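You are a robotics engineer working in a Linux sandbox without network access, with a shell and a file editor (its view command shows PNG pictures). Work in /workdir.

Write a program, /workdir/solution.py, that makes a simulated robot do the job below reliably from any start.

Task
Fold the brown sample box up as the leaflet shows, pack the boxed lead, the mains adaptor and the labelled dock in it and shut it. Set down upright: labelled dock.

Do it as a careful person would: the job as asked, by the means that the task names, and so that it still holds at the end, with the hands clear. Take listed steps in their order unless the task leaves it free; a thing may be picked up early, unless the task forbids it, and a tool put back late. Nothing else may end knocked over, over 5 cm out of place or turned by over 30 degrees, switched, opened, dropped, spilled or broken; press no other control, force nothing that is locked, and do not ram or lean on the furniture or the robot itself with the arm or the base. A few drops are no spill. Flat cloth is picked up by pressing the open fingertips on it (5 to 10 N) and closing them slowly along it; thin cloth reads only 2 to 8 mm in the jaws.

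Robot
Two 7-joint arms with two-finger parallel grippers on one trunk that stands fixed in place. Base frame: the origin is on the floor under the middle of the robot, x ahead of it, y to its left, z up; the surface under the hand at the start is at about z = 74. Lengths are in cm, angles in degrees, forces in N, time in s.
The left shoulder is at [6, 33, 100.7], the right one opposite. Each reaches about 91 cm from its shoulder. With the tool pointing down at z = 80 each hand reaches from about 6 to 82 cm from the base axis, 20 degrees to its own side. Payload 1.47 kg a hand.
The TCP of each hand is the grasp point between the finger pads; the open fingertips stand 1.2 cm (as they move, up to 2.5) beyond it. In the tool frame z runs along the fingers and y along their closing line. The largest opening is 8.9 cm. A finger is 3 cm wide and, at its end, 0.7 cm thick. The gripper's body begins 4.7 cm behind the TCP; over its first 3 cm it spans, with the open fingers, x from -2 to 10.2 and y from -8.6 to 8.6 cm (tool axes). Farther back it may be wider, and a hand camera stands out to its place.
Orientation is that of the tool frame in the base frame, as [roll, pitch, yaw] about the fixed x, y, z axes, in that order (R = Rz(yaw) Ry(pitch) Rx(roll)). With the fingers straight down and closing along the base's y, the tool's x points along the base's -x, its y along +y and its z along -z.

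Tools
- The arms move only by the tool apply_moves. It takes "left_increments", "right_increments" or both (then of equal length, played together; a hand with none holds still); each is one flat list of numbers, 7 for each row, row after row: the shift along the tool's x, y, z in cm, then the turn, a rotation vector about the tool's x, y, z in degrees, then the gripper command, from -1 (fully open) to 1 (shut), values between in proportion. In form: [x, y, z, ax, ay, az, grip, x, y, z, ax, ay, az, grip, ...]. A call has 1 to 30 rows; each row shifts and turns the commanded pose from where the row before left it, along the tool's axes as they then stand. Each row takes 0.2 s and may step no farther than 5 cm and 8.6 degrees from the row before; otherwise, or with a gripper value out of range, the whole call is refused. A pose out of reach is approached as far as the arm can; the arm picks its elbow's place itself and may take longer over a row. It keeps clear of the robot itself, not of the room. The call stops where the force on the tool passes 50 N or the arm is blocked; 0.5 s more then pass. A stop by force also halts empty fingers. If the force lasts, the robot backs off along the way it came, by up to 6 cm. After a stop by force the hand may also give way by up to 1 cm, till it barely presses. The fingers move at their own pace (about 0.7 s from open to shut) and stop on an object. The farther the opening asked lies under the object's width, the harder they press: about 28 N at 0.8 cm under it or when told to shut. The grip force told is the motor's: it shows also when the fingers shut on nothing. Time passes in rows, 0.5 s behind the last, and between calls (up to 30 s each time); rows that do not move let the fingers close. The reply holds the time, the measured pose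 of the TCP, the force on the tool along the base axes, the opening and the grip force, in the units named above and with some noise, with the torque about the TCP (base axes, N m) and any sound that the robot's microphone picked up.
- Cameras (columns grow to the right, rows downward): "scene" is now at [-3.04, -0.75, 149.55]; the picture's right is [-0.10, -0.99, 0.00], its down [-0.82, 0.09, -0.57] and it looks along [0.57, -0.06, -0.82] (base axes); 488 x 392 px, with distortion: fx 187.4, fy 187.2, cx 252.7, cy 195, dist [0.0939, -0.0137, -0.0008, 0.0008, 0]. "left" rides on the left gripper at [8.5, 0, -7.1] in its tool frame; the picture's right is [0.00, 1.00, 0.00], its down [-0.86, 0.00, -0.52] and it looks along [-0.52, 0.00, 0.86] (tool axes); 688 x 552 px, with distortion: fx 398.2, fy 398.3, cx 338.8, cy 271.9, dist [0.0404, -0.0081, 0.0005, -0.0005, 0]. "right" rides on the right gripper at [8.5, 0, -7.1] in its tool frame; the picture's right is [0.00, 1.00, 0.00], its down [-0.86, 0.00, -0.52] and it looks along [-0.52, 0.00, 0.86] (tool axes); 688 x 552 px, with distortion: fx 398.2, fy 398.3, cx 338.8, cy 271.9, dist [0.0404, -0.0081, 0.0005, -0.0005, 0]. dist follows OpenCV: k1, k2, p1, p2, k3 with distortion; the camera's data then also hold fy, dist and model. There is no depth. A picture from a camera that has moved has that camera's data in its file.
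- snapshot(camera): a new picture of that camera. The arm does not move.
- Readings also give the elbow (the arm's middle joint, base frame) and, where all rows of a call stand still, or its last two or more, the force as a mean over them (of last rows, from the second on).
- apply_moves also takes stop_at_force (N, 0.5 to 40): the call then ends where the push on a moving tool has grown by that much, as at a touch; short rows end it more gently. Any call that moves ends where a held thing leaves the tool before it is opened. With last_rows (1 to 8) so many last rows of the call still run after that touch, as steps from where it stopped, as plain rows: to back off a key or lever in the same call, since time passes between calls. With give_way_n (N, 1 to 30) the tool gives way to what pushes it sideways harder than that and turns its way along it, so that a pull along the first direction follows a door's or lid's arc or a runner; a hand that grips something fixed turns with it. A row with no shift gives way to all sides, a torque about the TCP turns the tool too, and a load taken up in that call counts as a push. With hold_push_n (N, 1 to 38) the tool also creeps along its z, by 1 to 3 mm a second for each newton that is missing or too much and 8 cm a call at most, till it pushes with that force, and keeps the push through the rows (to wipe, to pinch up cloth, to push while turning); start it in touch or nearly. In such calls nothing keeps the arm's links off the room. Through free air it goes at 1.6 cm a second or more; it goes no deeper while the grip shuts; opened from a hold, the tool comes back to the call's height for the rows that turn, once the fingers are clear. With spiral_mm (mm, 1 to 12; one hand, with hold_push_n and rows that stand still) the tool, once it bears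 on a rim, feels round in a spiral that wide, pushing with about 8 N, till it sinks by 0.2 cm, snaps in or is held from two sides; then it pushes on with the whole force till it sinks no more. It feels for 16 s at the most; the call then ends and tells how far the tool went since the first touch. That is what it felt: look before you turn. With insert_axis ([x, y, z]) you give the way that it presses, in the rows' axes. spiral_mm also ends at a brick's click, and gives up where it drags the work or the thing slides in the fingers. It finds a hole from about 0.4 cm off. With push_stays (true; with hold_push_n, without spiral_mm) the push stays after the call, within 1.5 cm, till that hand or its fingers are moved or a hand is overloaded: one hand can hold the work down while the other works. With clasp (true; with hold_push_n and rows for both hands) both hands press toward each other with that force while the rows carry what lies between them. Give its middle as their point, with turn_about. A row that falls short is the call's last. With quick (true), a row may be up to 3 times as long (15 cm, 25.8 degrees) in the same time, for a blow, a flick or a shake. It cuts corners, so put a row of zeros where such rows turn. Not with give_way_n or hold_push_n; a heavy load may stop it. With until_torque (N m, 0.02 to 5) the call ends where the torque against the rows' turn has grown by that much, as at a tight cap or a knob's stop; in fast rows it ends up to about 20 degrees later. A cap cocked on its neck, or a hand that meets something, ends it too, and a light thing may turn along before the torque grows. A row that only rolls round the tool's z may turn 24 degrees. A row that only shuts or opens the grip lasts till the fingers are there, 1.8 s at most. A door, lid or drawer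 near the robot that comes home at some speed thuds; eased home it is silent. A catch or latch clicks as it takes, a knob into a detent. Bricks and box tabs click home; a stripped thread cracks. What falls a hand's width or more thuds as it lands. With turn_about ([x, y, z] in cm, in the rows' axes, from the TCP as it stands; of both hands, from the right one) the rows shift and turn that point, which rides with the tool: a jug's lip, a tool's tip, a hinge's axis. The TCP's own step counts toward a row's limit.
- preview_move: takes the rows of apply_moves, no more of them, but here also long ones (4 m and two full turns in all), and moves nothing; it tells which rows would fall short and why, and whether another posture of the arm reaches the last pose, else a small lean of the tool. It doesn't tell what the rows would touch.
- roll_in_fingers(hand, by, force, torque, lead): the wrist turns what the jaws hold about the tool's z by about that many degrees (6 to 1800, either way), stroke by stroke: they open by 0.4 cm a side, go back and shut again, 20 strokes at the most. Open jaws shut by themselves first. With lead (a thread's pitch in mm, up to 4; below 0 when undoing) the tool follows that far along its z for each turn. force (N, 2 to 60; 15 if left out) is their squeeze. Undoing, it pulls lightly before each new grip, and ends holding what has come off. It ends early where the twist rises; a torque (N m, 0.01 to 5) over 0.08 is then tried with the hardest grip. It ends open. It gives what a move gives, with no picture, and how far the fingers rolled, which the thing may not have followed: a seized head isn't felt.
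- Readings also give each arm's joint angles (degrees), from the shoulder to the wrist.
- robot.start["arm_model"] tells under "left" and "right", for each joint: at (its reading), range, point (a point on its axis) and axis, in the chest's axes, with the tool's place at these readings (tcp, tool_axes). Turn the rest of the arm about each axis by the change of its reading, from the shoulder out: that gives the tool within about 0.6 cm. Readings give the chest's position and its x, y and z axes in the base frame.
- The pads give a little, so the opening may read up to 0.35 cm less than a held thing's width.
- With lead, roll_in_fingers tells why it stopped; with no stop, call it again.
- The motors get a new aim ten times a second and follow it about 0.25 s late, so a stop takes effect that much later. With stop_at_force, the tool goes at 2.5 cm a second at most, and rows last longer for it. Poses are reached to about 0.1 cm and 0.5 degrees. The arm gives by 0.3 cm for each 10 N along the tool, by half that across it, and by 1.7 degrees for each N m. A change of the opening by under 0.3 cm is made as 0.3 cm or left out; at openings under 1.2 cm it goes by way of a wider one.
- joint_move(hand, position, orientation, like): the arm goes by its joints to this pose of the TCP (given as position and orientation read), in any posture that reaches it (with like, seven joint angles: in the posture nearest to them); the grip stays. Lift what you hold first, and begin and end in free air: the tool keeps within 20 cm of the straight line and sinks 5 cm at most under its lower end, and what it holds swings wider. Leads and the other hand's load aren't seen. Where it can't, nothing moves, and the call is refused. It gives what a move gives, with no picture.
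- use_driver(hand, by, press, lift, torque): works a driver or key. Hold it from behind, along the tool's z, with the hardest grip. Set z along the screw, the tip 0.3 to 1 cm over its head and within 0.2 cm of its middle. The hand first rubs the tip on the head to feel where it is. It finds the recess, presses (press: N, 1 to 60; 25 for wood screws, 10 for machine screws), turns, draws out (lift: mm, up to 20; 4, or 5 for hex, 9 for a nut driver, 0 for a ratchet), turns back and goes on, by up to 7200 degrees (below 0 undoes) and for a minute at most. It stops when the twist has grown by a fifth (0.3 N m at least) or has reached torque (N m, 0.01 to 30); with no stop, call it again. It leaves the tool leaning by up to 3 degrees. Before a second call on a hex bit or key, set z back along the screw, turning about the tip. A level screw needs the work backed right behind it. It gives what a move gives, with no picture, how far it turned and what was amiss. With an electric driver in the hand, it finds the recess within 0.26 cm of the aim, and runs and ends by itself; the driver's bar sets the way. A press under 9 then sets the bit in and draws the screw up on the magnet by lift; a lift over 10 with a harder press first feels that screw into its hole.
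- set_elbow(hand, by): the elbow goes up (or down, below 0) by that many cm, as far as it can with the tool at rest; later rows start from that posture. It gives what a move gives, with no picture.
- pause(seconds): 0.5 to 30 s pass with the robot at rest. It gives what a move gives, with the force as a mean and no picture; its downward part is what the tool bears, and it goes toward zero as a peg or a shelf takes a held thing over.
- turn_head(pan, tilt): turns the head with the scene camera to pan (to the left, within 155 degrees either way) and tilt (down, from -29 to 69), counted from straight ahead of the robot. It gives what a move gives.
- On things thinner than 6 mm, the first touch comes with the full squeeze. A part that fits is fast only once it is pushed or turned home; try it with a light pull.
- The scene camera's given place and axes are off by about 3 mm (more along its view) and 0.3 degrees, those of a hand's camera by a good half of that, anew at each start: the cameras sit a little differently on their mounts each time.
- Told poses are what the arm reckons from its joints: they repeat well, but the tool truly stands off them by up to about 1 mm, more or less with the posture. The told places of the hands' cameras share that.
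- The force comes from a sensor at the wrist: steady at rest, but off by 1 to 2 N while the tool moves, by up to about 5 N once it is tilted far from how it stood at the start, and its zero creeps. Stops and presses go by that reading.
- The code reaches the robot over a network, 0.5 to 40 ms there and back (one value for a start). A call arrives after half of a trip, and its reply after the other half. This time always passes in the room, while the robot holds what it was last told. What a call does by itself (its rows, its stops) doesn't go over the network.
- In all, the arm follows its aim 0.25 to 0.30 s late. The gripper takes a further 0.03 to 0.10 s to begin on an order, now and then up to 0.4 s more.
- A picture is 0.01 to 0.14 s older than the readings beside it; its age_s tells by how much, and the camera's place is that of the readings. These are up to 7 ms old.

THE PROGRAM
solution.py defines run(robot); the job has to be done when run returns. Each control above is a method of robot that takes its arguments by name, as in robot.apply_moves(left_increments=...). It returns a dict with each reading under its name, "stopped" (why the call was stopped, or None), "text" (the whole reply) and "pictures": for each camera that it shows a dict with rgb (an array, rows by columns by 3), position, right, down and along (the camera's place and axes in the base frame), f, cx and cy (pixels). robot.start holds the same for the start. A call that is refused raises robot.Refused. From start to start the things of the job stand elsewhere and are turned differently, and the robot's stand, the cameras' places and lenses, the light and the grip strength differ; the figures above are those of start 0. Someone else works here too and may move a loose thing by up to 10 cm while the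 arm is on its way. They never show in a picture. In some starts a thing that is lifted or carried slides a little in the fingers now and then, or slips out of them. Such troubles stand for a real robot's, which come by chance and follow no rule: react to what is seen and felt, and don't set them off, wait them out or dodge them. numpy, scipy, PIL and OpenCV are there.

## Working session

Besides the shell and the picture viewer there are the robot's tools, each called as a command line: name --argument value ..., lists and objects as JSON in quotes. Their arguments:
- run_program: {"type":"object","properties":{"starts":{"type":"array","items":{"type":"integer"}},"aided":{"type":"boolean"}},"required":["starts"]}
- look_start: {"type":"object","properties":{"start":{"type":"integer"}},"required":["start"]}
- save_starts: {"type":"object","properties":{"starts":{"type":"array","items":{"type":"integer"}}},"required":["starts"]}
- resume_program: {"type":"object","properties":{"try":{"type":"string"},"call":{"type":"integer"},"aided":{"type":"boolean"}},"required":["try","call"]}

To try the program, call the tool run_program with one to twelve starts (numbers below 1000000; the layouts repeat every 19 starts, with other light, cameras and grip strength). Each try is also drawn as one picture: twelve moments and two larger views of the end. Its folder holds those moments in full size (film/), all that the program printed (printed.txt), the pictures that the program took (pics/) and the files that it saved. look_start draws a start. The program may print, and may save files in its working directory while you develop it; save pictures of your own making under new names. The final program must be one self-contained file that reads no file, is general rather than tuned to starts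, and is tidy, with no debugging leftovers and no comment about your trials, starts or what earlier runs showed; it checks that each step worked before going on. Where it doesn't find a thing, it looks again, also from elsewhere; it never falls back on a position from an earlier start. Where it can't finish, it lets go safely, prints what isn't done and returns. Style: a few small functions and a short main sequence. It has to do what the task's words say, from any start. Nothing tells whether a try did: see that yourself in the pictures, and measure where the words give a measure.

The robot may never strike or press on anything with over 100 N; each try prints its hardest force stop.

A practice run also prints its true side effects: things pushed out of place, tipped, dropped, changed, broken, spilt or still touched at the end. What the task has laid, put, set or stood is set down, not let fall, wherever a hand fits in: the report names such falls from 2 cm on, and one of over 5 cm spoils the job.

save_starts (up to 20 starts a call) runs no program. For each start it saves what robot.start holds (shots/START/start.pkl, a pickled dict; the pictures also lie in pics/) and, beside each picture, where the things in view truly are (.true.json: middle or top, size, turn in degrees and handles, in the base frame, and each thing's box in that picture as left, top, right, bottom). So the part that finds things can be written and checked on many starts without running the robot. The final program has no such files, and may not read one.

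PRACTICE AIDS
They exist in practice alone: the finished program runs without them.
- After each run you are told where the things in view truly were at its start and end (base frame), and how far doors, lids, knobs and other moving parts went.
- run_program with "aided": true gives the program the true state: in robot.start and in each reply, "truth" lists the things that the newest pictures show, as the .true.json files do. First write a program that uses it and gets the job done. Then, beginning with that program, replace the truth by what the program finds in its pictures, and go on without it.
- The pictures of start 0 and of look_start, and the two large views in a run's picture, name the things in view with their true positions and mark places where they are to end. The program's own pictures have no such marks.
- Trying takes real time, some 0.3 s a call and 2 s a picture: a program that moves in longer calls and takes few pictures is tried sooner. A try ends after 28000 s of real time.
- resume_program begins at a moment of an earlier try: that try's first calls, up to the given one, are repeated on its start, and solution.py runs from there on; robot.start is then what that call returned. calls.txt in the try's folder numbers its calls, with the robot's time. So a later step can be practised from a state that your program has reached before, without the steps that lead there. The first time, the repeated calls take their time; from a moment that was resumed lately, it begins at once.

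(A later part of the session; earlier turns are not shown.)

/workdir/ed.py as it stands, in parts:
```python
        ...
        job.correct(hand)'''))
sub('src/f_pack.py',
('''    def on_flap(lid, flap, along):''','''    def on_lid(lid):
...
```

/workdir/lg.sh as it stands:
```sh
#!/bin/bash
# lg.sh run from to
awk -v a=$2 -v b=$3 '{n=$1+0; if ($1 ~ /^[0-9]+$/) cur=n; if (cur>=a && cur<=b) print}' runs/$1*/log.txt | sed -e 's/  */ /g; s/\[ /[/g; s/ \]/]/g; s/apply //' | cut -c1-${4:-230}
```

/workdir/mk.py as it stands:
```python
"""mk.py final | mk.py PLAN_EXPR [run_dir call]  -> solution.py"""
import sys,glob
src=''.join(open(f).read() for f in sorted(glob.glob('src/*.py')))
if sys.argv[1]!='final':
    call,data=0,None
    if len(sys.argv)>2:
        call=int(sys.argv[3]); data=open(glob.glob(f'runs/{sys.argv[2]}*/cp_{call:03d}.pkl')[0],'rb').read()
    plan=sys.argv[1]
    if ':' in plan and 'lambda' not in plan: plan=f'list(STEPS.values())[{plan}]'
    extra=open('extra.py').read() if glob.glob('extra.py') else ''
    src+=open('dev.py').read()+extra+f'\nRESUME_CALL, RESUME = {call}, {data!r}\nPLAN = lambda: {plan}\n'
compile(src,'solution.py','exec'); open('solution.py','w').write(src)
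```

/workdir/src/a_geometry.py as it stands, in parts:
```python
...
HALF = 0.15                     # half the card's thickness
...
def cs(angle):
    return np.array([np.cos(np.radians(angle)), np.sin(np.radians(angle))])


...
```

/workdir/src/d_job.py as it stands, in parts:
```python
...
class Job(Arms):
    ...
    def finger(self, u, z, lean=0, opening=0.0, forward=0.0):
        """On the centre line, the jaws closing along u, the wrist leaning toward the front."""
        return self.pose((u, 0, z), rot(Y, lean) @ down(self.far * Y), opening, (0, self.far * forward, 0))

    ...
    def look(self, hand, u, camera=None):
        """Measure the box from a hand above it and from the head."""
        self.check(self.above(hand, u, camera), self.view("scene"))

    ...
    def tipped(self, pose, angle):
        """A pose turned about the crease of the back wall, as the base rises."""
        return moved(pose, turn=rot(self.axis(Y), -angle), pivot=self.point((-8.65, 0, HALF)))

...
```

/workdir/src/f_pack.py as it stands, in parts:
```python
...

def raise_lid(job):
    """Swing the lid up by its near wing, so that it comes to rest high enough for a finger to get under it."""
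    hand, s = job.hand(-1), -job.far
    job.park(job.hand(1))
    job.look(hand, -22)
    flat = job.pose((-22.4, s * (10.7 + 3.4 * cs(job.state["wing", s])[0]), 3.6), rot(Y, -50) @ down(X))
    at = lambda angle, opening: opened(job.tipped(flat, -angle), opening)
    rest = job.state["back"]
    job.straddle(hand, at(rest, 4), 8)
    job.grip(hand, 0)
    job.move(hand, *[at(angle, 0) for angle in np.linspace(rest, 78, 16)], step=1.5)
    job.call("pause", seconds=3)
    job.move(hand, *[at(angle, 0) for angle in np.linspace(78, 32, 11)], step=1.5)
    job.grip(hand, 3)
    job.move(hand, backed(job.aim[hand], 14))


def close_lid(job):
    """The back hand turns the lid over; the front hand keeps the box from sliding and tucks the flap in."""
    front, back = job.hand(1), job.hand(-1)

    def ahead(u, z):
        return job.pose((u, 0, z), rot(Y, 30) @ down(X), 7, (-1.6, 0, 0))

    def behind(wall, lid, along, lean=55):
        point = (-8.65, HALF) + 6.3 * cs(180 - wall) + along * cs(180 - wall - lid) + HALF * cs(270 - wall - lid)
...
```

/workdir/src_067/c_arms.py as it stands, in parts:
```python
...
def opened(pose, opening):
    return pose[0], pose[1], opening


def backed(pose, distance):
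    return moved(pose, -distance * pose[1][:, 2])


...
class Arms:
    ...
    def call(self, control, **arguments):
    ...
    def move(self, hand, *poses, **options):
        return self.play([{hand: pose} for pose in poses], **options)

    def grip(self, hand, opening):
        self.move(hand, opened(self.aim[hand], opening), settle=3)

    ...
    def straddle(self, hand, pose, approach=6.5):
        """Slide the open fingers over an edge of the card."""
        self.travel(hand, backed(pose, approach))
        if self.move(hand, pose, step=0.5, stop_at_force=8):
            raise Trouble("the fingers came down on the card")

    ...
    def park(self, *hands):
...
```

```bash
cd /workdir; ./lg.sh 072 427 565 200 | grep -E "ITEM|adaptor\[|lead\[|dock\[|##|STOP|TRIAL|BADFIT|ba=[0-9]+ |ba=[0-9]+}" | grep -v "^ FIT" | sed -e "s/'name': '[a-z ]*', //; s/STOP stopped.*/STOP/" | cut -c1-170; echo; n=$(grep "STEP shut" runs/072_start98/log.txt | awk '{print $3}'); ./lg.sh 072 $n $((n+18)) 230
```

```text
428 968s rise<park<locate r[39.1 24.6 98.] F[-0.2 -0.3 0.2] w5.2/0 {fr=90 to=90 in=90 ba=27 li=-1 s+=90 w+=90 e++=90 e-+=84 s-=90 w-=92 e--=84} 
 ITEM mains adaptor score 0.00 (48.6,-39.6,0) ([39.1, 24.4, 75.6], -91.0, 0)
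 ITEM mains adaptor score 0.95 (39.0,24.3,88) ([39.1, 24.4, 75.6], -91.0, 0)
 ITEM mains adaptor score 0.92 (39.0,24.3,88) ([39.1, 24.4, 75.6], -91.0, 0)
442 994s carry<pack_item<step r[43.2 -2.4 93.9] F[-0.2 -0.2 -0.1] w3.8/27 {adaptor[43.3 -2.3 92.4 -121. 0.]} 
443 996s grip<carry<pack_item r[43.2 -2.4 93.9] F[-0.2 -0.5 0.2] w7.0/0 {ba=10 box[43.2 20.9 75.5 180. 9.] lead[47. 20.9 76.7 -90. 9.] adaptor[43.6 -0.6 75.7 -125. 0.]} 
## Not yet: TEST DROP 4 -27
457 1021s take_front_wall<carry_to<pack_item l[43.2 29.5 78.9] F[0. 0.3 1.4] w0.9/19 {ba=2 li=-2 box[43.1 21.1 74.2 179. 0.] lead[47. 21.3 75.3 -91. 0.]} 
 ITEM mains adaptor score 0.00 (39.0,24.3,88) ([43.5, -0.5, 75.7], -125.0, 1)
 ITEM mains adaptor score 0.93 (43.2,-0.4,51) ([43.5, -0.5, 75.7], -125.0, 1)
 ITEM mains adaptor score 0.95 (43.4,-0.6,55) ([43.5, -0.5, 75.7], -125.0, 1)
489 1080s carry<carry<pack_item r[38.8 25. 85.8] F[-0.5 -0.6 -0.3] w3.8/27 {adaptor[38.8 25.1 84.5 -92. 0.]} 
491 1084s set_down<carry<carry r[38.8 25. 78.3] F[-0.1 -0.4 -0.1] w3.8/27 {adaptor[38.8 25.1 77. -92. 0.]} 
492 1087s set_down<carry<carry r[38.8 25. 76.9] F[-0.4 -0.6 1.1] w3.8/28 {adaptor[38.8 25.1 75.6 -92. 0.]} STOP
 ITEM mains adaptor score 0.90 (38.7,25.1,87) ([38.8, 25.1, 75.6], -92.0, 0)
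 END OF TRIAL mains adaptor ((4, -27, -30),) {'centre': [38.8, 25.1, 75.6], 'size': [4.6, 3.8, 2.6], 'yaw': -92.0, 'tilt': 0, 'foot_top_z': [74.3, 76.9]}
 ITEM boxed lead score 0.45 (31.6,-11.7,124) ([46.9, 21.4, 75.3], -91.0, 0)
 ITEM boxed lead score 0.93 (46.8,21.4,88) ([46.9, 21.4, 75.3], -91.0, 0)
 ITEM boxed lead score 0.95 (46.8,21.4,90) ([46.9, 21.4, 75.3], -91.0, 0)
510 1119s carry<pack_item<step r[45. 13.5 85.8] F[0. -0.5 -0.1] w4.1/0 {lead[46.1 17.4 75.3 -94. 0.]} STOP
## Not yet: stopped in row 10 (right hand): the held thing left the tool; the commanded pose is now the measured one
 ITEM boxed lead score 0.45 (31.4,-11.6,124) ([46.1, 17.4, 75.3], -94.0, 0)
 ITEM boxed lead score 0.92 (45.9,17.4,84) ([46.1, 17.4, 75.3], -94.0, 0)
 ITEM boxed lead score 0.97 (45.9,17.4,86) ([46.1, 17.4, 75.3], -94.0, 0)
529 1148s carry<carry<pack_item r[46.2 21.2 85.6] F[-0.2 -0.3 0.] w4.5/13 {lead[46.2 21.2 83.9 -91. 0.]} 
531 1152s set_down<carry<carry r[46.3 21.2 78.2] F[-0.1 -0.6 0.] w4.5/13 {lead[46.3 21.2 76.5 -91. 0.]} 
532 1155s set_down<carry<carry r[46.3 21.2 77.] F[0.1 -0.2 0.7] w4.5/12 {lead[46.3 21.2 75.3 -91. 0.]} STOP
 ITEM boxed lead score 0.96 (46.2,21.2,90) ([46.3, 21.2, 75.3], -91.0, 0)
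 END OF TRIAL boxed lead ((-4, -20, -20),) {'centre': [46.3, 21.2, 75.3], 'size': [7.8, 4.6, 2.0], 'yaw': -91.0, 'tilt': 0, 'foot_top_z': [74.3, 76.3]}
 ITEM labelled dock score 0.86 (56.3,-34.0,32) ([56.3, -34.3, 76.8], 123.0, 0)
 ITEM labelled dock score 0.95 (56.1,-34.4,32) ([56.3, -34.3, 76.8], 123.0, 0)
546 1184s carry<pack_item<step r[42.5 4.1 85.6] F[-0.5 -0.7 -0.3] w4.4/26 {dock[42.6 4.3 85.4 159. 1.]} 
547 1185s grip<carry<pack_item r[42.5 4.1 85.6] F[-0.3 -0.6 0.1] w7.0/0 {ba=0 li=-1 dock[42.3 4.2 76.8 163. 0.]} 
## Not yet: TEST DROP 4 -14
 ITEM labelled dock score 0.00 (56.1,-34.4,32) ([42.3, 4.2, 76.8], 163.0, 0)
 ITEM labelled dock score 0.00 (56.1,-34.4,32) ([42.3, 4.2, 76.8], 163.0, 0)
 ITEM labelled dock score 0.75 (41.6,3.0,-106) ([42.3, 4.2, 76.8], 163.0, 0)
 ITEM labelled dock score 0.79 (42.2,3.4,-110) ([42.3, 4.2, 76.8], 163.0, 0)

574 1229s snaps right view<dev_view<sight 
 ITEM labelled dock score 0.84 (38.6,18.7,85) ([38.5, 18.9, 76.7], 178.0, 0)
 END OF TRIAL labelled dock ((4, -14, -20),) {'name': 'labelled dock', 'centre': [38.5, 18.9, 76.7], 'size': [4.4, 6.6, 4.8], 'yaw': 178.0, 'tilt': 0, 'foot_top_z': [74.3, 79.1]}
== CP 574 STEP shut
== CP 574 shut
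575 1236s travel<above<look r[41.8 -0.7 100.4] F[-0.3 -0.7 0.2] w0.0/22 q[46 1 -4 109 0 70 134] e[10.3 -29. 129.9] 
576 1236s snaps right view<dev_view<above 
577 1236s snaps scene view<dev_view<look 
 FIT 198cm 0.1s (43.0,21.1,89.3) err(-0.1,-0.1,0.3) tilt 0/0 fr=89/90 to=90/88 in=90/91 ba=1/0 fl=54/56 s+=91/90 w+=92/90 e++=85/90 e-+=85/84 s-=90/90 w-=93/92 e+-=85/90 e--=86/84
578 1242s travel<straddle<raise_lid r[33.8 -7.5 100.3] F[-0.3 0.8 1.6] w4.0/0 q[61 -43 -26 156 2 35 -20] e[0. -48.6 125.3] STOP stopped in row 22 (right hand): the arm was blocked (forearm on something outside); the commanded pose
579 1244s joint swing<park<survey r[54. -31. 102.] F[-0.4 -0.7 0.3] w4.0/0 q[6 1 -3 107 0 72 2] e[11.6 -32.8 129.9] 
580 1245s turn_ survey<shut 
581 1245s snaps scene view<dev_view<survey 
 FIT 86cm 0.1s (42.4,21.1,88.6) err(-0.7,-0.1,-0.4) tilt 0/0 fr=87/90 to=89/88 in=90/91 ba=4/0 fl=57/56 s+=91/90 w+=92/90 e++=85/90 e-+=85/84 s-=87/90 w-=92/92 e+-=85/90 e--=86/84
582 1248s shut l[40. 58. 102.] F[-0.6 0.8 1.3] w8.8/0 r[54. -31. 102.] F[-0.2 -0.5 0.2] w8.9/0 
## Not yet: stopped in row 22 (right hand): the arm was blocked (forearm on something outside); the commanded pose is now the measured one
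583 1251s travel<above<look r[41.8 -0.9 100.4] F[-0.3 -0.7 0.3] w0.0/22 q[22 1 20 110 0 69 134] e[10.4 -29.3 129.9] 
584 1251s snaps right view<dev_view<above 
585 1251s snaps scene view<dev_view<look 
 FIT 210cm 0.2s (43.0,21.1,89.3) err(-0.1,-0.1,0.3) tilt 0/0 fr=88/90 to=89/88 in=90/91 ba=1/0 fl=56/56 s+=91/90 w+=92/90 e++=85/90 e-+=85/84 s-=90/90 w-=93/92 e+-=85/90 e--=86/84
586 1261s travel<straddle<raise_lid r[33.2 -9. 100.5] F[0.2 0.9 1.5] w4.0/0 q[52 -45 -26 159 31 39 -73] e[-2.9 -48. 124.8] STOP stopped in row 26 (right hand): the arm was blocked (forearm on something outside); the commanded pose
587 1263s joint swing<park<survey r[54. -31. 102.] F[-0.4 -0.7 0.] w4.0/0 q[6 0 -4 108 0 72 2] e[11.5 -32.8 130.] !! hardest press of base, trunk or arm so far: 120 N
588 1264s turn_ survey<shut !! hardest press of base, trunk or arm so far: 120 N
589 1264s snaps scene view<dev_view<survey 
 FIT 100cm 0.1s (42.3,21.1,88.9) err(-0.8,-0.1,-0.1) tilt 0/0 fr=87/90 to=89/88 in=90/91 ba=4/0 fl=57/56 s+=91/90 w+=92/90 e++=85/90 e-+=85/84 s-=87/90 w-=92/92 e+-=85/90 e--=86/84
590 1267s shut l[40.1 57.9 102.] F[-0.2 0.8 1.4] w8.8/0 r[54. -31. 102.] F[-0.4 -0.4 0.2] w8.8/0 !! hardest press of base, trunk or arm so far: 120 N
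## Not yet: stopped in row 26 (right hand): the arm was blocked (forearm on something outside); the commanded pose is now the measured one
591 1270s travel<above<look r[41.9 -0.9 100.5] F[-0.2 -0.6 0.] w0.0/22 q[23 1 19 109 0 70 133] e[10.5 -29.3 129.9] !! hardest press of base, trunk or arm so far: 120 N
592 1270s snaps right view<dev_view<above 
```

```bash
cd /workdir; cat kin.py; for r in runs/064_* runs/059_* runs/055_*; do echo -n "$(basename $r) "; grep -A8 "STEP shut" $r/log.txt | grep -m1 FIT | grep -o "(.*) err\|ba=[0-9/]*" | tr '\n' ' '; echo; done
```

```text
class Kin:
    def __init__(s,start,h):
        m=start['arm_model'][h]; C=np.array(start['chest position']); s.h=h
        s.q0=np.radians(m['at']); s.pt=np.array(m['point'])+C; s.ax=np.array([unit(a) for a in m['axis']])
        s.tcp=np.array(m['tcp'])+C; s.R0=Rot.from_matrix(np.array(m['tool_axes']).T).as_matrix(); s.lim=np.radians(m['range']); s.lim[3,0]=np.radians(19)
    def fk(s,q):
        Rs=Rot.from_rotvec(s.ax*(q-s.q0)[:,None]).as_matrix()
        R=np.eye(3); t=np.zeros(3); pts=[]; axs=[]
        for i in range(7):
            pts.append(R@s.pt[i]+t); axs.append(R@s.ax[i])
            t=t+R@(s.pt[i]-Rs[i]@s.pt[i]); R=R@Rs[i]
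        return R@s.tcp+t,R@s.R0,np.array(pts),np.array(axs)
    def ik(s,p,R,q=None,pull=0.3,n=60):
        """posture with the elbow up (joint 3 near 0)"""
        if q is None:
            d=p-25*R[:,2]-s.pt[0]; az=np.arctan2(d[1],d[0])*s.ax[0,2]
            q=np.array([az,0,0,1.5,0,1.4,0.])
            _,Q,_,axs=s.fk(q); x=R[:,0]
            q[6]=np.arctan2(np.cross(Q[:,0],x)@axs[6],Q[:,0]@x)
        q=q.copy()
        for it in range(n):
            pp,Q,pts,axs=s.fk(q)
            e=np.r_[(p-pp)/30,Rot.from_matrix(R@Q.T).as_rotvec()]
            J=np.r_[np.cross(axs,pp-pts).T/30,axs.T]
            Ji=J.T@np.linalg.inv(J@J.T+1e-3*np.eye(6))
            g=np.zeros(7); g[2]=-q[2]*pull*(it<n*0.7)
            d=Ji@e+g-Ji@(J@g); d*=min(1,0.4/max(1e-9,np.abs(d).max()))
            q=np.clip(q+d,s.lim[:,0],s.lim[:,1])
        return q,np.linalg.norm(e)*30
064_start105 (47.1,2.3,-88.2) err ba=27/27 
064_start106 (46.9,17.5,88.8) err ba=25/26 
064_start107 (43.0,21.1,89.1) err ba=26/26 
064_start108 (43.0,21.0,89.2) err ba=26/27 
064_start109 (43.0,22.3,88.7) err ba=26/27 
064_start98 (43.1,21.1,89.5) err ba=25/27 
059_start22 (43.1,20.8,89.2) err ba=26/27 
059_start25 
059_start26 (43.2,21.1,89.3) err ba=26/27 
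059_start28 
059_start30 (47.6,17.6,89.1) err ba=26/26 
059_start33 (43.2,22.1,89.6) err ba=26/27 
059_start6 
059_start9 
055_start0 (43.1,21.6,89.0) err ba=26/26 
055_start10 (46.7,1.9,-88.9) err ba=27/27 
055_start11 
055_start12 (43.2,21.2,89.1) err ba=25/27 
055_start16 (43.2,21.1,89.7) err ba=25/26 
055_start2 (43.3,20.9,90.8) err ba=25/26 
055_start4 (43.2,20.8,88.9) err ba=26/27 
055_start5 (43.0,20.8,88.9) err ba=26/27 
```

```bash
cd /workdir; python3 - <<'E'
s=open('src/f_pack.py').read()
i,j=s.index('def raise_lid'),s.index('def close_lid')
s=s[:i]+'''def raise_lid(job):
    """Swing a sunken lid up by its flap, so that it comes to rest high enough for a finger to get under it."""
    hand = job.hand(-1)
    job.park(job.hand(1))
    job.look(hand, -22)
    rest, flap = job.state["back"], job.state["flap"]
    flat = job.finger(*((-31.26, HALF) + 2.7 * cs(180 - flap)), flap - 90)
    job.straddle(hand, opened(job.tipped(flat, -rest), 3.5))
    job.grip(hand, 0)
    job.move(hand, *[job.tipped(flat, -angle) for angle in np.linspace(rest, 68, 15)], step=1.5)
    job.call("pause", seconds=6)
    job.move(hand, *[job.tipped(flat, -angle) for angle in np.linspace(68, 26, 10)], step=1.5)
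    job.grip(hand, 5)
    job.move(hand, backed(job.aim[hand], 6))


'''+s[j:]
open('src/f_pack.py','w').write(s)
E
python3 mk.py '[trial("labelled dock", (4, -16, -20)), shut]' 064_start98 427
```

```text
(no output)
```

resume_program --try "runs/064_start98" --call 427 --aided true

```text
start 98: the program ran to its end; ended at 1235 s after 118 calls; force stops 0; side effects: none; picture: runs/073_start98/film.png
truly, at the start (base frame, cm): brown sample box middle [47.6, 16.8, 74.1], turned -151.0 degrees; boxed lead middle [41.6, -42.3, 75.4], turned 121.0 degrees; brown sample box inside top [47.7, 16.6, 74.3], turned -151.0 degrees; mains adaptor middle [48.8, -38.3, 75.7], turned 116.0 degrees; labelled dock middle [56.3, -34.3, 76.8], turned 123.0 degrees; brown sample box back wall middle [53.3, 6.4, 74.1], turned to -0.0 degrees (shut 90.0, open 0.0); brown sample box right back ear middle [40.5, 0.0, 74.1], turned to 0.0 degrees (shut 90.0, open 0.0); brown sample box right side middle [35.0, 9.9, 74.1], turned to 0.0 degrees (shut 90.0, open 0.0); brown sample box lid middle [58.8, -3.4, 74.1], turned to 0.0 degrees (shut 90.0, open 0.0); brown sample box right lid wing middle [47.5, -10.1, 74.1], turned to 0.0 degrees (shut 90.0, open 0.0); brown sample box front wall middle [41.8, 27.1, 74.1], turned to -0.0 degrees (shut 90.0, open 0.0); brown sample box right front ear middle [29.6, 19.7, 74.1], turned to -0.0 degrees (shut 90.0, open 0.0); brown sample box left back ear middle [65.5, 13.9, 74.1], turned to 0.0 degrees (shut 90.0, open 0.0); brown sample box left side middle [60.1, 23.7, 74.1], turned to 0.0 degrees (shut 90.0, open 0.0); brown sample box wall top middle [40.2, 30.2, 74.1], turned to -0.0 degrees (shut 90.0, open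 0.0); brown sample box left lid wing middle [70.5, 2.6, 74.1], turned to 0.0 degrees (shut 90.0, open 0.0)
truly, at the end (base frame, cm): brown sample box middle [43.1, 20.9, 74.1], turned 180.0 degrees; boxed lead middle [46.9, 20.7, 75.3], turned -90.0 degrees; brown sample box inside top [43.1, 20.8, 74.3], turned 180.0 degrees; mains adaptor middle [39.0, 24.3, 75.6], turned -91.0 degrees; labelled dock middle [38.7, 18.7, 76.7], turned 179.0 degrees; brown sample box wall top middle [43.1, 29.3, 80.5], turned to 88.8 degrees (shut 90.0, open 0.0); brown sample box inner wall middle [43.1, 28.9, 77.4], turned to 90.6 degrees (shut 90.0, open 0.0); brown sample box front wall middle [43.1, 29.6, 77.3], turned to 89.6 degrees (shut 90.0, open 0.0); brown sample box left side middle [54.2, 20.9, 77.3], turned to 89.2 degrees (shut 90.0, open 0.0); brown sample box right side middle [31.9, 20.9, 77.3], turned to 89.3 degrees (shut 90.0, open 0.0); brown sample box right back ear middle [34.8, 12.3, 77.3], turned to 84.5 degrees (shut 90.0, open 0.0); brown sample box left back ear middle [51.3, 12.3, 77.3], turned to 84.1 degrees (shut 90.0, open 0.0); yellow tray middle [48.8, -38.4, 74.6], turned 118.0 degrees; brown sample box back wall middle [43.0, 9.1, 74.6], turned to 8.0 degrees (shut 90.0, open 0.0); brown sample box lid flap middle [43.0, -11.6, 79.3], turned to 49.6 degrees (shut 90.0, open 0.0); brown sample box lid middle [43.0, -2.1, 76.0], turned to -1.0 degrees (shut 90.0, open 0.0)
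truly, parts that move: brown sample box back wall turns from 90 (shut) to 0 (open) degrees: -0 at the start, -0 to 58 on the way, 8 at the end; brown sample box right back ear turns from 90 (shut) to 0 (open) degrees: 0 at the start, 0 to 87.3 on the way, 84.5 at the end; brown sample box right side turns from 90 (shut) to 0 (open) degrees: 0 at the start, 0 to 89.7 on the way, 89.3 at the end; brown sample box lid turns from 90 (shut) to 0 (open) degrees: 0 at the start, -1.3 to 7.4 on the way, -1 at the end; brown sample box right lid wing turns from 90 (shut) to 0 (open) degrees: 0 at the start, 0 to 89.5 on the way, 89.5 at the end; brown sample box front wall turns from 90 (shut) to 0 (open) degrees: -0 at the start, -0 to 90 on the way, 89.6 at the end; brown sample box right front ear turns from 90 (shut) to 0 (open) degrees: -0 at the start, -0 to 89.6 on the way, 89.6 at the end; brown sample box left back ear turns from 90 (shut) to 0 (open) degrees: 0 at the start, 0 to 87.2 on the way, 84.1 at the end
Not yet: TEST DROP 4 -16
Not yet: it does not stay as it should
Not yet: it does not stay as it should
Not yet: it does not stay as it should
Not yet: it does not stay as it should
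TROUBLE it does not stay as it should
t=1234 calls=545 (43.0,21.0,89.8) err(-0.1,0.1,-0.2) tilt 0/0 fr=89/90 to=90/89 in=90/91 ba=7/8 fl=47/50 s+=91/89 w+=90/90 e++=86/90 e-+=85/84 s-=89/89 w-=92/92 e+-=86/90 e--=87/84
```

```bash
cd /workdir; n=$(grep "STEP shut" runs/073_start98/log.txt | awk '{print $3}'); ./lg.sh 073 $n $((n+36)) 230; echo; ./lg.sh 064_start98 240 253 200
```

```text
477 1058s snaps right view<dev_view<sight 
 ITEM labelled dock score 0.83 (38.7,18.8,87) ([38.8, 18.4, 77.7], 179.0, 24)
 END OF TRIAL labelled dock ((4, -16, -20),) {'name': 'labelled dock', 'centre': [38.8, 18.4, 77.7], 'size': [4.4, 6.6, 4.8], 'yaw': 179.0, 'tilt': 24, 'foot_top_z': [74.2, 81.3]}
== CP 477 STEP shut
== CP 477 shut
478 1064s travel<above<look r[42.1 -1. 100.3] F[-0.4 -0.5 0.2] w0.0/22 q[46 1 -5 110 0 69 133] e[10.3 -29.1 129.9] 
479 1064s snaps right view<dev_view<above 
480 1064s snaps scene view<dev_view<look 
 FIT 206cm 0.2s (43.1,21.0,89.5) err(-0.1,-0.0,-0.5) tilt 0/0 fr=89/90 to=90/89 in=90/91 ba=1/1 fl=54/56 s+=91/90 w+=91/90 e++=86/90 e-+=85/84 s-=90/90 w-=93/92 e+-=86/90 e--=86/84
481 1069s travel<straddle<raise_lid r[42.7 -17.1 83.8] F[-0.2 0.5 1.6] w3.5/0 q[96 -19 -86 149 33 31 -19] e[12.2 -41.8 128.5] 
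482 1072s straddle<raise_lid<shut r[42.8 -13.2 78.5] F[0. 0.7 1.6] w3.5/0 
483 1074s grip<raise_lid<shut r[42.8 -13.3 78.5] F[0.1 0.2 1.5] w0.3/24 {fl=54} 
484 1080s raise_lid<shut r[42.9 6.5 99.3] F[0.4 -2.4 -1.4] w0.3/24 {ba=57 li=7 fl=56 e-+=87 e--=87 box[43.2 22.3 74.4 180. 2.] lead[47. 22.4 75.5 -90. 2.] adaptor[39.1 25.9 75.7 -91. 2.] dock[38.8 19.8 78. 179. 23.]} 
485 1086s pause raise_lid<shut 
486 1091s raise_lid<shut r[42.8 -9.1 89.] F[0. 0.7 0.3] w0.3/24 {ba=24 li=2 fl=54 e-+=84 e--=84 box[43.2 20.9 74.2 179. 0.] lead[47.1 21. 75.3 -91. 0.] adaptor[39.2 24.5 75.6 -91. 0.] dock[38.8 18.4 77.7 179. 24.]} 
487 1093s grip<raise_lid<shut r[42.8 -9.1 89.] F[-0.2 -0.1 0.7] w5.0/0 {ba=7 li=-1} 
488 1094s raise_lid<shut r[42.8 -10. 95.] F[0. 0.2 0.6] w5.0/0 
489 1095s rise<park<shut r[42.8 -10.1 98.] F[-0.3 0. 0.4] w5.0/0 
490 1099s joint swing<park<shut r[54. -31.1 102.] F[-0.1 -0.4 0.] w5.0/0 q[9 0 -7 108 0 72 2] e[11.4 -32.8 130.] 
491 1102s travel<above<look l[43.1 25.8 100.4] F[-0.3 0.6 1.4] w0.0/22 q[-30 -24 35 130 14 71 88] e[0.6 26.4 129.2] 
492 1102s snaps left view<dev_view<above 
493 1102s snaps scene view<dev_view<look 
 FIT 186cm 0.1s (43.2,20.9,89.4) err(-0.0,0.0,0.4) tilt 0/0 fr=89/90 to=89/89 in=90/91 ba=6/7 fl=55/54 s+=91/89 w+=89/90 e++=86/90 e-+=85/84 s-=89/89 w-=91/92 e+-=86/90 e--=87/84
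## Not yet: it does not stay as it should
494 1106s joint swing<park<raise_lid l[40. 57.9 102.] F[-0.2 0.4 1.4] w0.0/22 q[-35 -11 -1 120 0 71 -36] e[5.6 32.8 130.5] 
495 1109s travel<above<look r[42.9 -1. 100.4] F[-0.1 -0.5 0.1] w0.0/22 q[26 2 16 108 -1 70 132] e[11.1 -29. 129.8] 
496 1109s snaps right view<dev_view<above 
497 1109s snaps scene view<dev_view<look 
 FIT 190cm 0.2s (43.1,20.9,89.3) err(-0.1,-0.0,0.3) tilt 0/0 fr=89/90 to=90/89 in=90/91 ba=6/7 fl=53/54 s+=90/89 w+=91/90 e++=86/90 e-+=85/84 s-=90/89 w-=92/92 e+-=86/90 e--=87/84
498 1114s travel<straddle<raise_lid r[42.7 -16.3 86.7] F[-0.1 0.3 1.5] w3.5/0 q[27 -6 -15 146 45 42 -21] e[8.4 -33.3 130.4] 
499 1117s straddle<raise_lid<shut r[42.8 -12.8 81.1] F[-0.2 0.5 1.2] w3.5/0 
500 1118s grip<raise_lid<shut r[42.8 -12.9 81.1] F[-0. 0.3 1.4] w0.3/24 
501 1125s raise_lid<shut r[43. 6.3 99.5] F[0.1 -2.2 -1.4] w0.3/24 {ba=57 li=7 e-+=87 e--=87 box[43.4 22.1 74.4 179. 2.] lead[47.2 22. 75.5 -91. 2.] adaptor[39.3 25.7 75.7 -91. 2.] dock[38.9 19.6 78. 179. 22.]} 
502 1131s pause raise_lid<shut {ba=54 fl=56 box[43.4 22.8 74.6 179. 3.] lead[47.2 22.7 75.7 -91. 3.] adaptor[39.4 26.4 75.9 -92. 3.] dock[39. 20.4 78.3 178. 21.]} 
503 1136s raise_lid<shut r[42.8 -9.1 89.1] F[-0.6 -0.2 0.6] w0.3/24 {ba=24 li=2 fl=52 e-+=84 e--=84 box[43.2 21. 74.2 180. 0.] lead[47. 20.8 75.3 -90. 0.] adaptor[39.1 24.6 75.6 -91. 0.] dock[38.8 18.9 76.7 179. 0.]} 
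504 1138s grip<raise_lid<shut r[42.9 -9.1 89.1] F[-0.2 -0.1 0.8] w5.0/0 {ba=7 li=-1} 
505 1139s raise_lid<shut r[42.8 -10.2 95.] F[0. -0.1 0.9] w5.0/0 
506 1140s rise<park<shut r[42.8 -10.3 98.1] F[0. 0.1 0.5] w5.0/0 
507 1142s joint swing<park<shut r[54. -30.9 102.] F[-0.1 -0.6 0.1] w5.0/0 q[18 0 -16 108 0 72 2] e[11.4 -32.7 130.] 
508 1146s travel<above<look l[43.2 25.9 100.4] F[-0.3 0.4 1.2] w0.0/22 q[-33 -25 38 129 16 71 86] e[0.7 25.7 129.1] 
509 1146s snaps left view<dev_view<above 
510 1146s snaps scene view<dev_view<look 
 FIT 176cm 0.1s (43.1,21.1,89.5) err(-0.1,0.1,-0.5) tilt 0/0 fr=89/90 to=90/89 in=90/91 ba=6/7 fl=50/52 s+=91/89 w+=90/90 e++=86/90 e-+=85/84 s-=89/89 w-=92/92 e+-=86/90 e--=87/84
## Not yet: it does not stay as it should
511 1150s joint swing<park<raise_lid l[40. 58.1 102.] F[-0.3 0.2 1.5] w0.0/22 q[-36 -11 -1 119 0 71 -36] e[5.8 32.9 130.5] 
512 1154s travel<above<look r[42.9 -0.9 100.5] F[-0.4 -0.5 0.3] w0.0/22 q[34 2 8 108 0 70 132] e[11. -28.8 129.7] 
513 1154s snaps right view<dev_view<above 

240 569s straddle<take_front_wall<fold_back l[51.5 34.9 78.9] F[0.6 0.4 0.5] w3.5/0 
241 570s grip<take_front_wall<fold_back l[51.5 34.9 78.9] F[0.1 0.1 0.7] w0.9/19 {in=86} 
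242 572s take_front_wall<fold_back l[51.5 34.9 78.9] F[0.1 0.1 0.7] w0.9/19 
243 579s fold_back l[52.3 18.4 91.8] F[-0.6 -0.5 2.2] w0.9/20 {ba=70 e-+=88 e--=88 box[52.2 20.2 82.4 -177. 71.]} 
244 580s fold_back l[52.4 16.2 91.7] F[-0.3 -0.4 1.3] w0.9/20 {ba=78 box[52.3 19.2 82.7 -177. 78.]} 
245 584s pause fold_back 
246 591s fold_back l[51.5 34.2 81.1] F[0. 0.1 1.2] w0.9/20 {to=94 in=87 ba=28 e-+=84 e--=84 box[52. 26.5 75.3 -177. 7.]} 
247 593s fold_back l[51.5 34.9 79.] F[0.2 0.5 0.7] w0.9/19 {box[52. 26.6 74.2 -177. 0.]} 
248 594s grip<fold_back l[51.5 34.9 79.] F[0.2 0.1 0.8] w3.0/0 {to=92} 
249 596s rise<park<survey l[51.5 35. 92.] F[0.2 0.3 0.6] w3.0/0 
250 598s rise<park<survey l[51.5 34.9 98.] F[-0.1 0.2 0.8] w3.0/0 
251 599s joint swing<park<survey l[39.9 58.1 102.] F[0.1 0.1 0.5] w3.0/0 q[-35 -11 -1 120 0 71 -36] e[5.7 32.9 130.5] {li=-1} 
252 600s turn_ survey<fold_back 
253 600s snaps scene view<dev_view<survey 
 FIT 164cm 0.1s (52.0,26.6,92.8) err(-0.0,-0.0,-0.2) tilt 0/0 fr=88/90 to=90/92 in=90/87 ba=26/27 s+=90/90 e++=86/90 e-+=84/84 s-=90/90 e+-=86/90 e--=86/84
== CP 253 STEP bend_lid
== CP 253 bend<bend_lid
```

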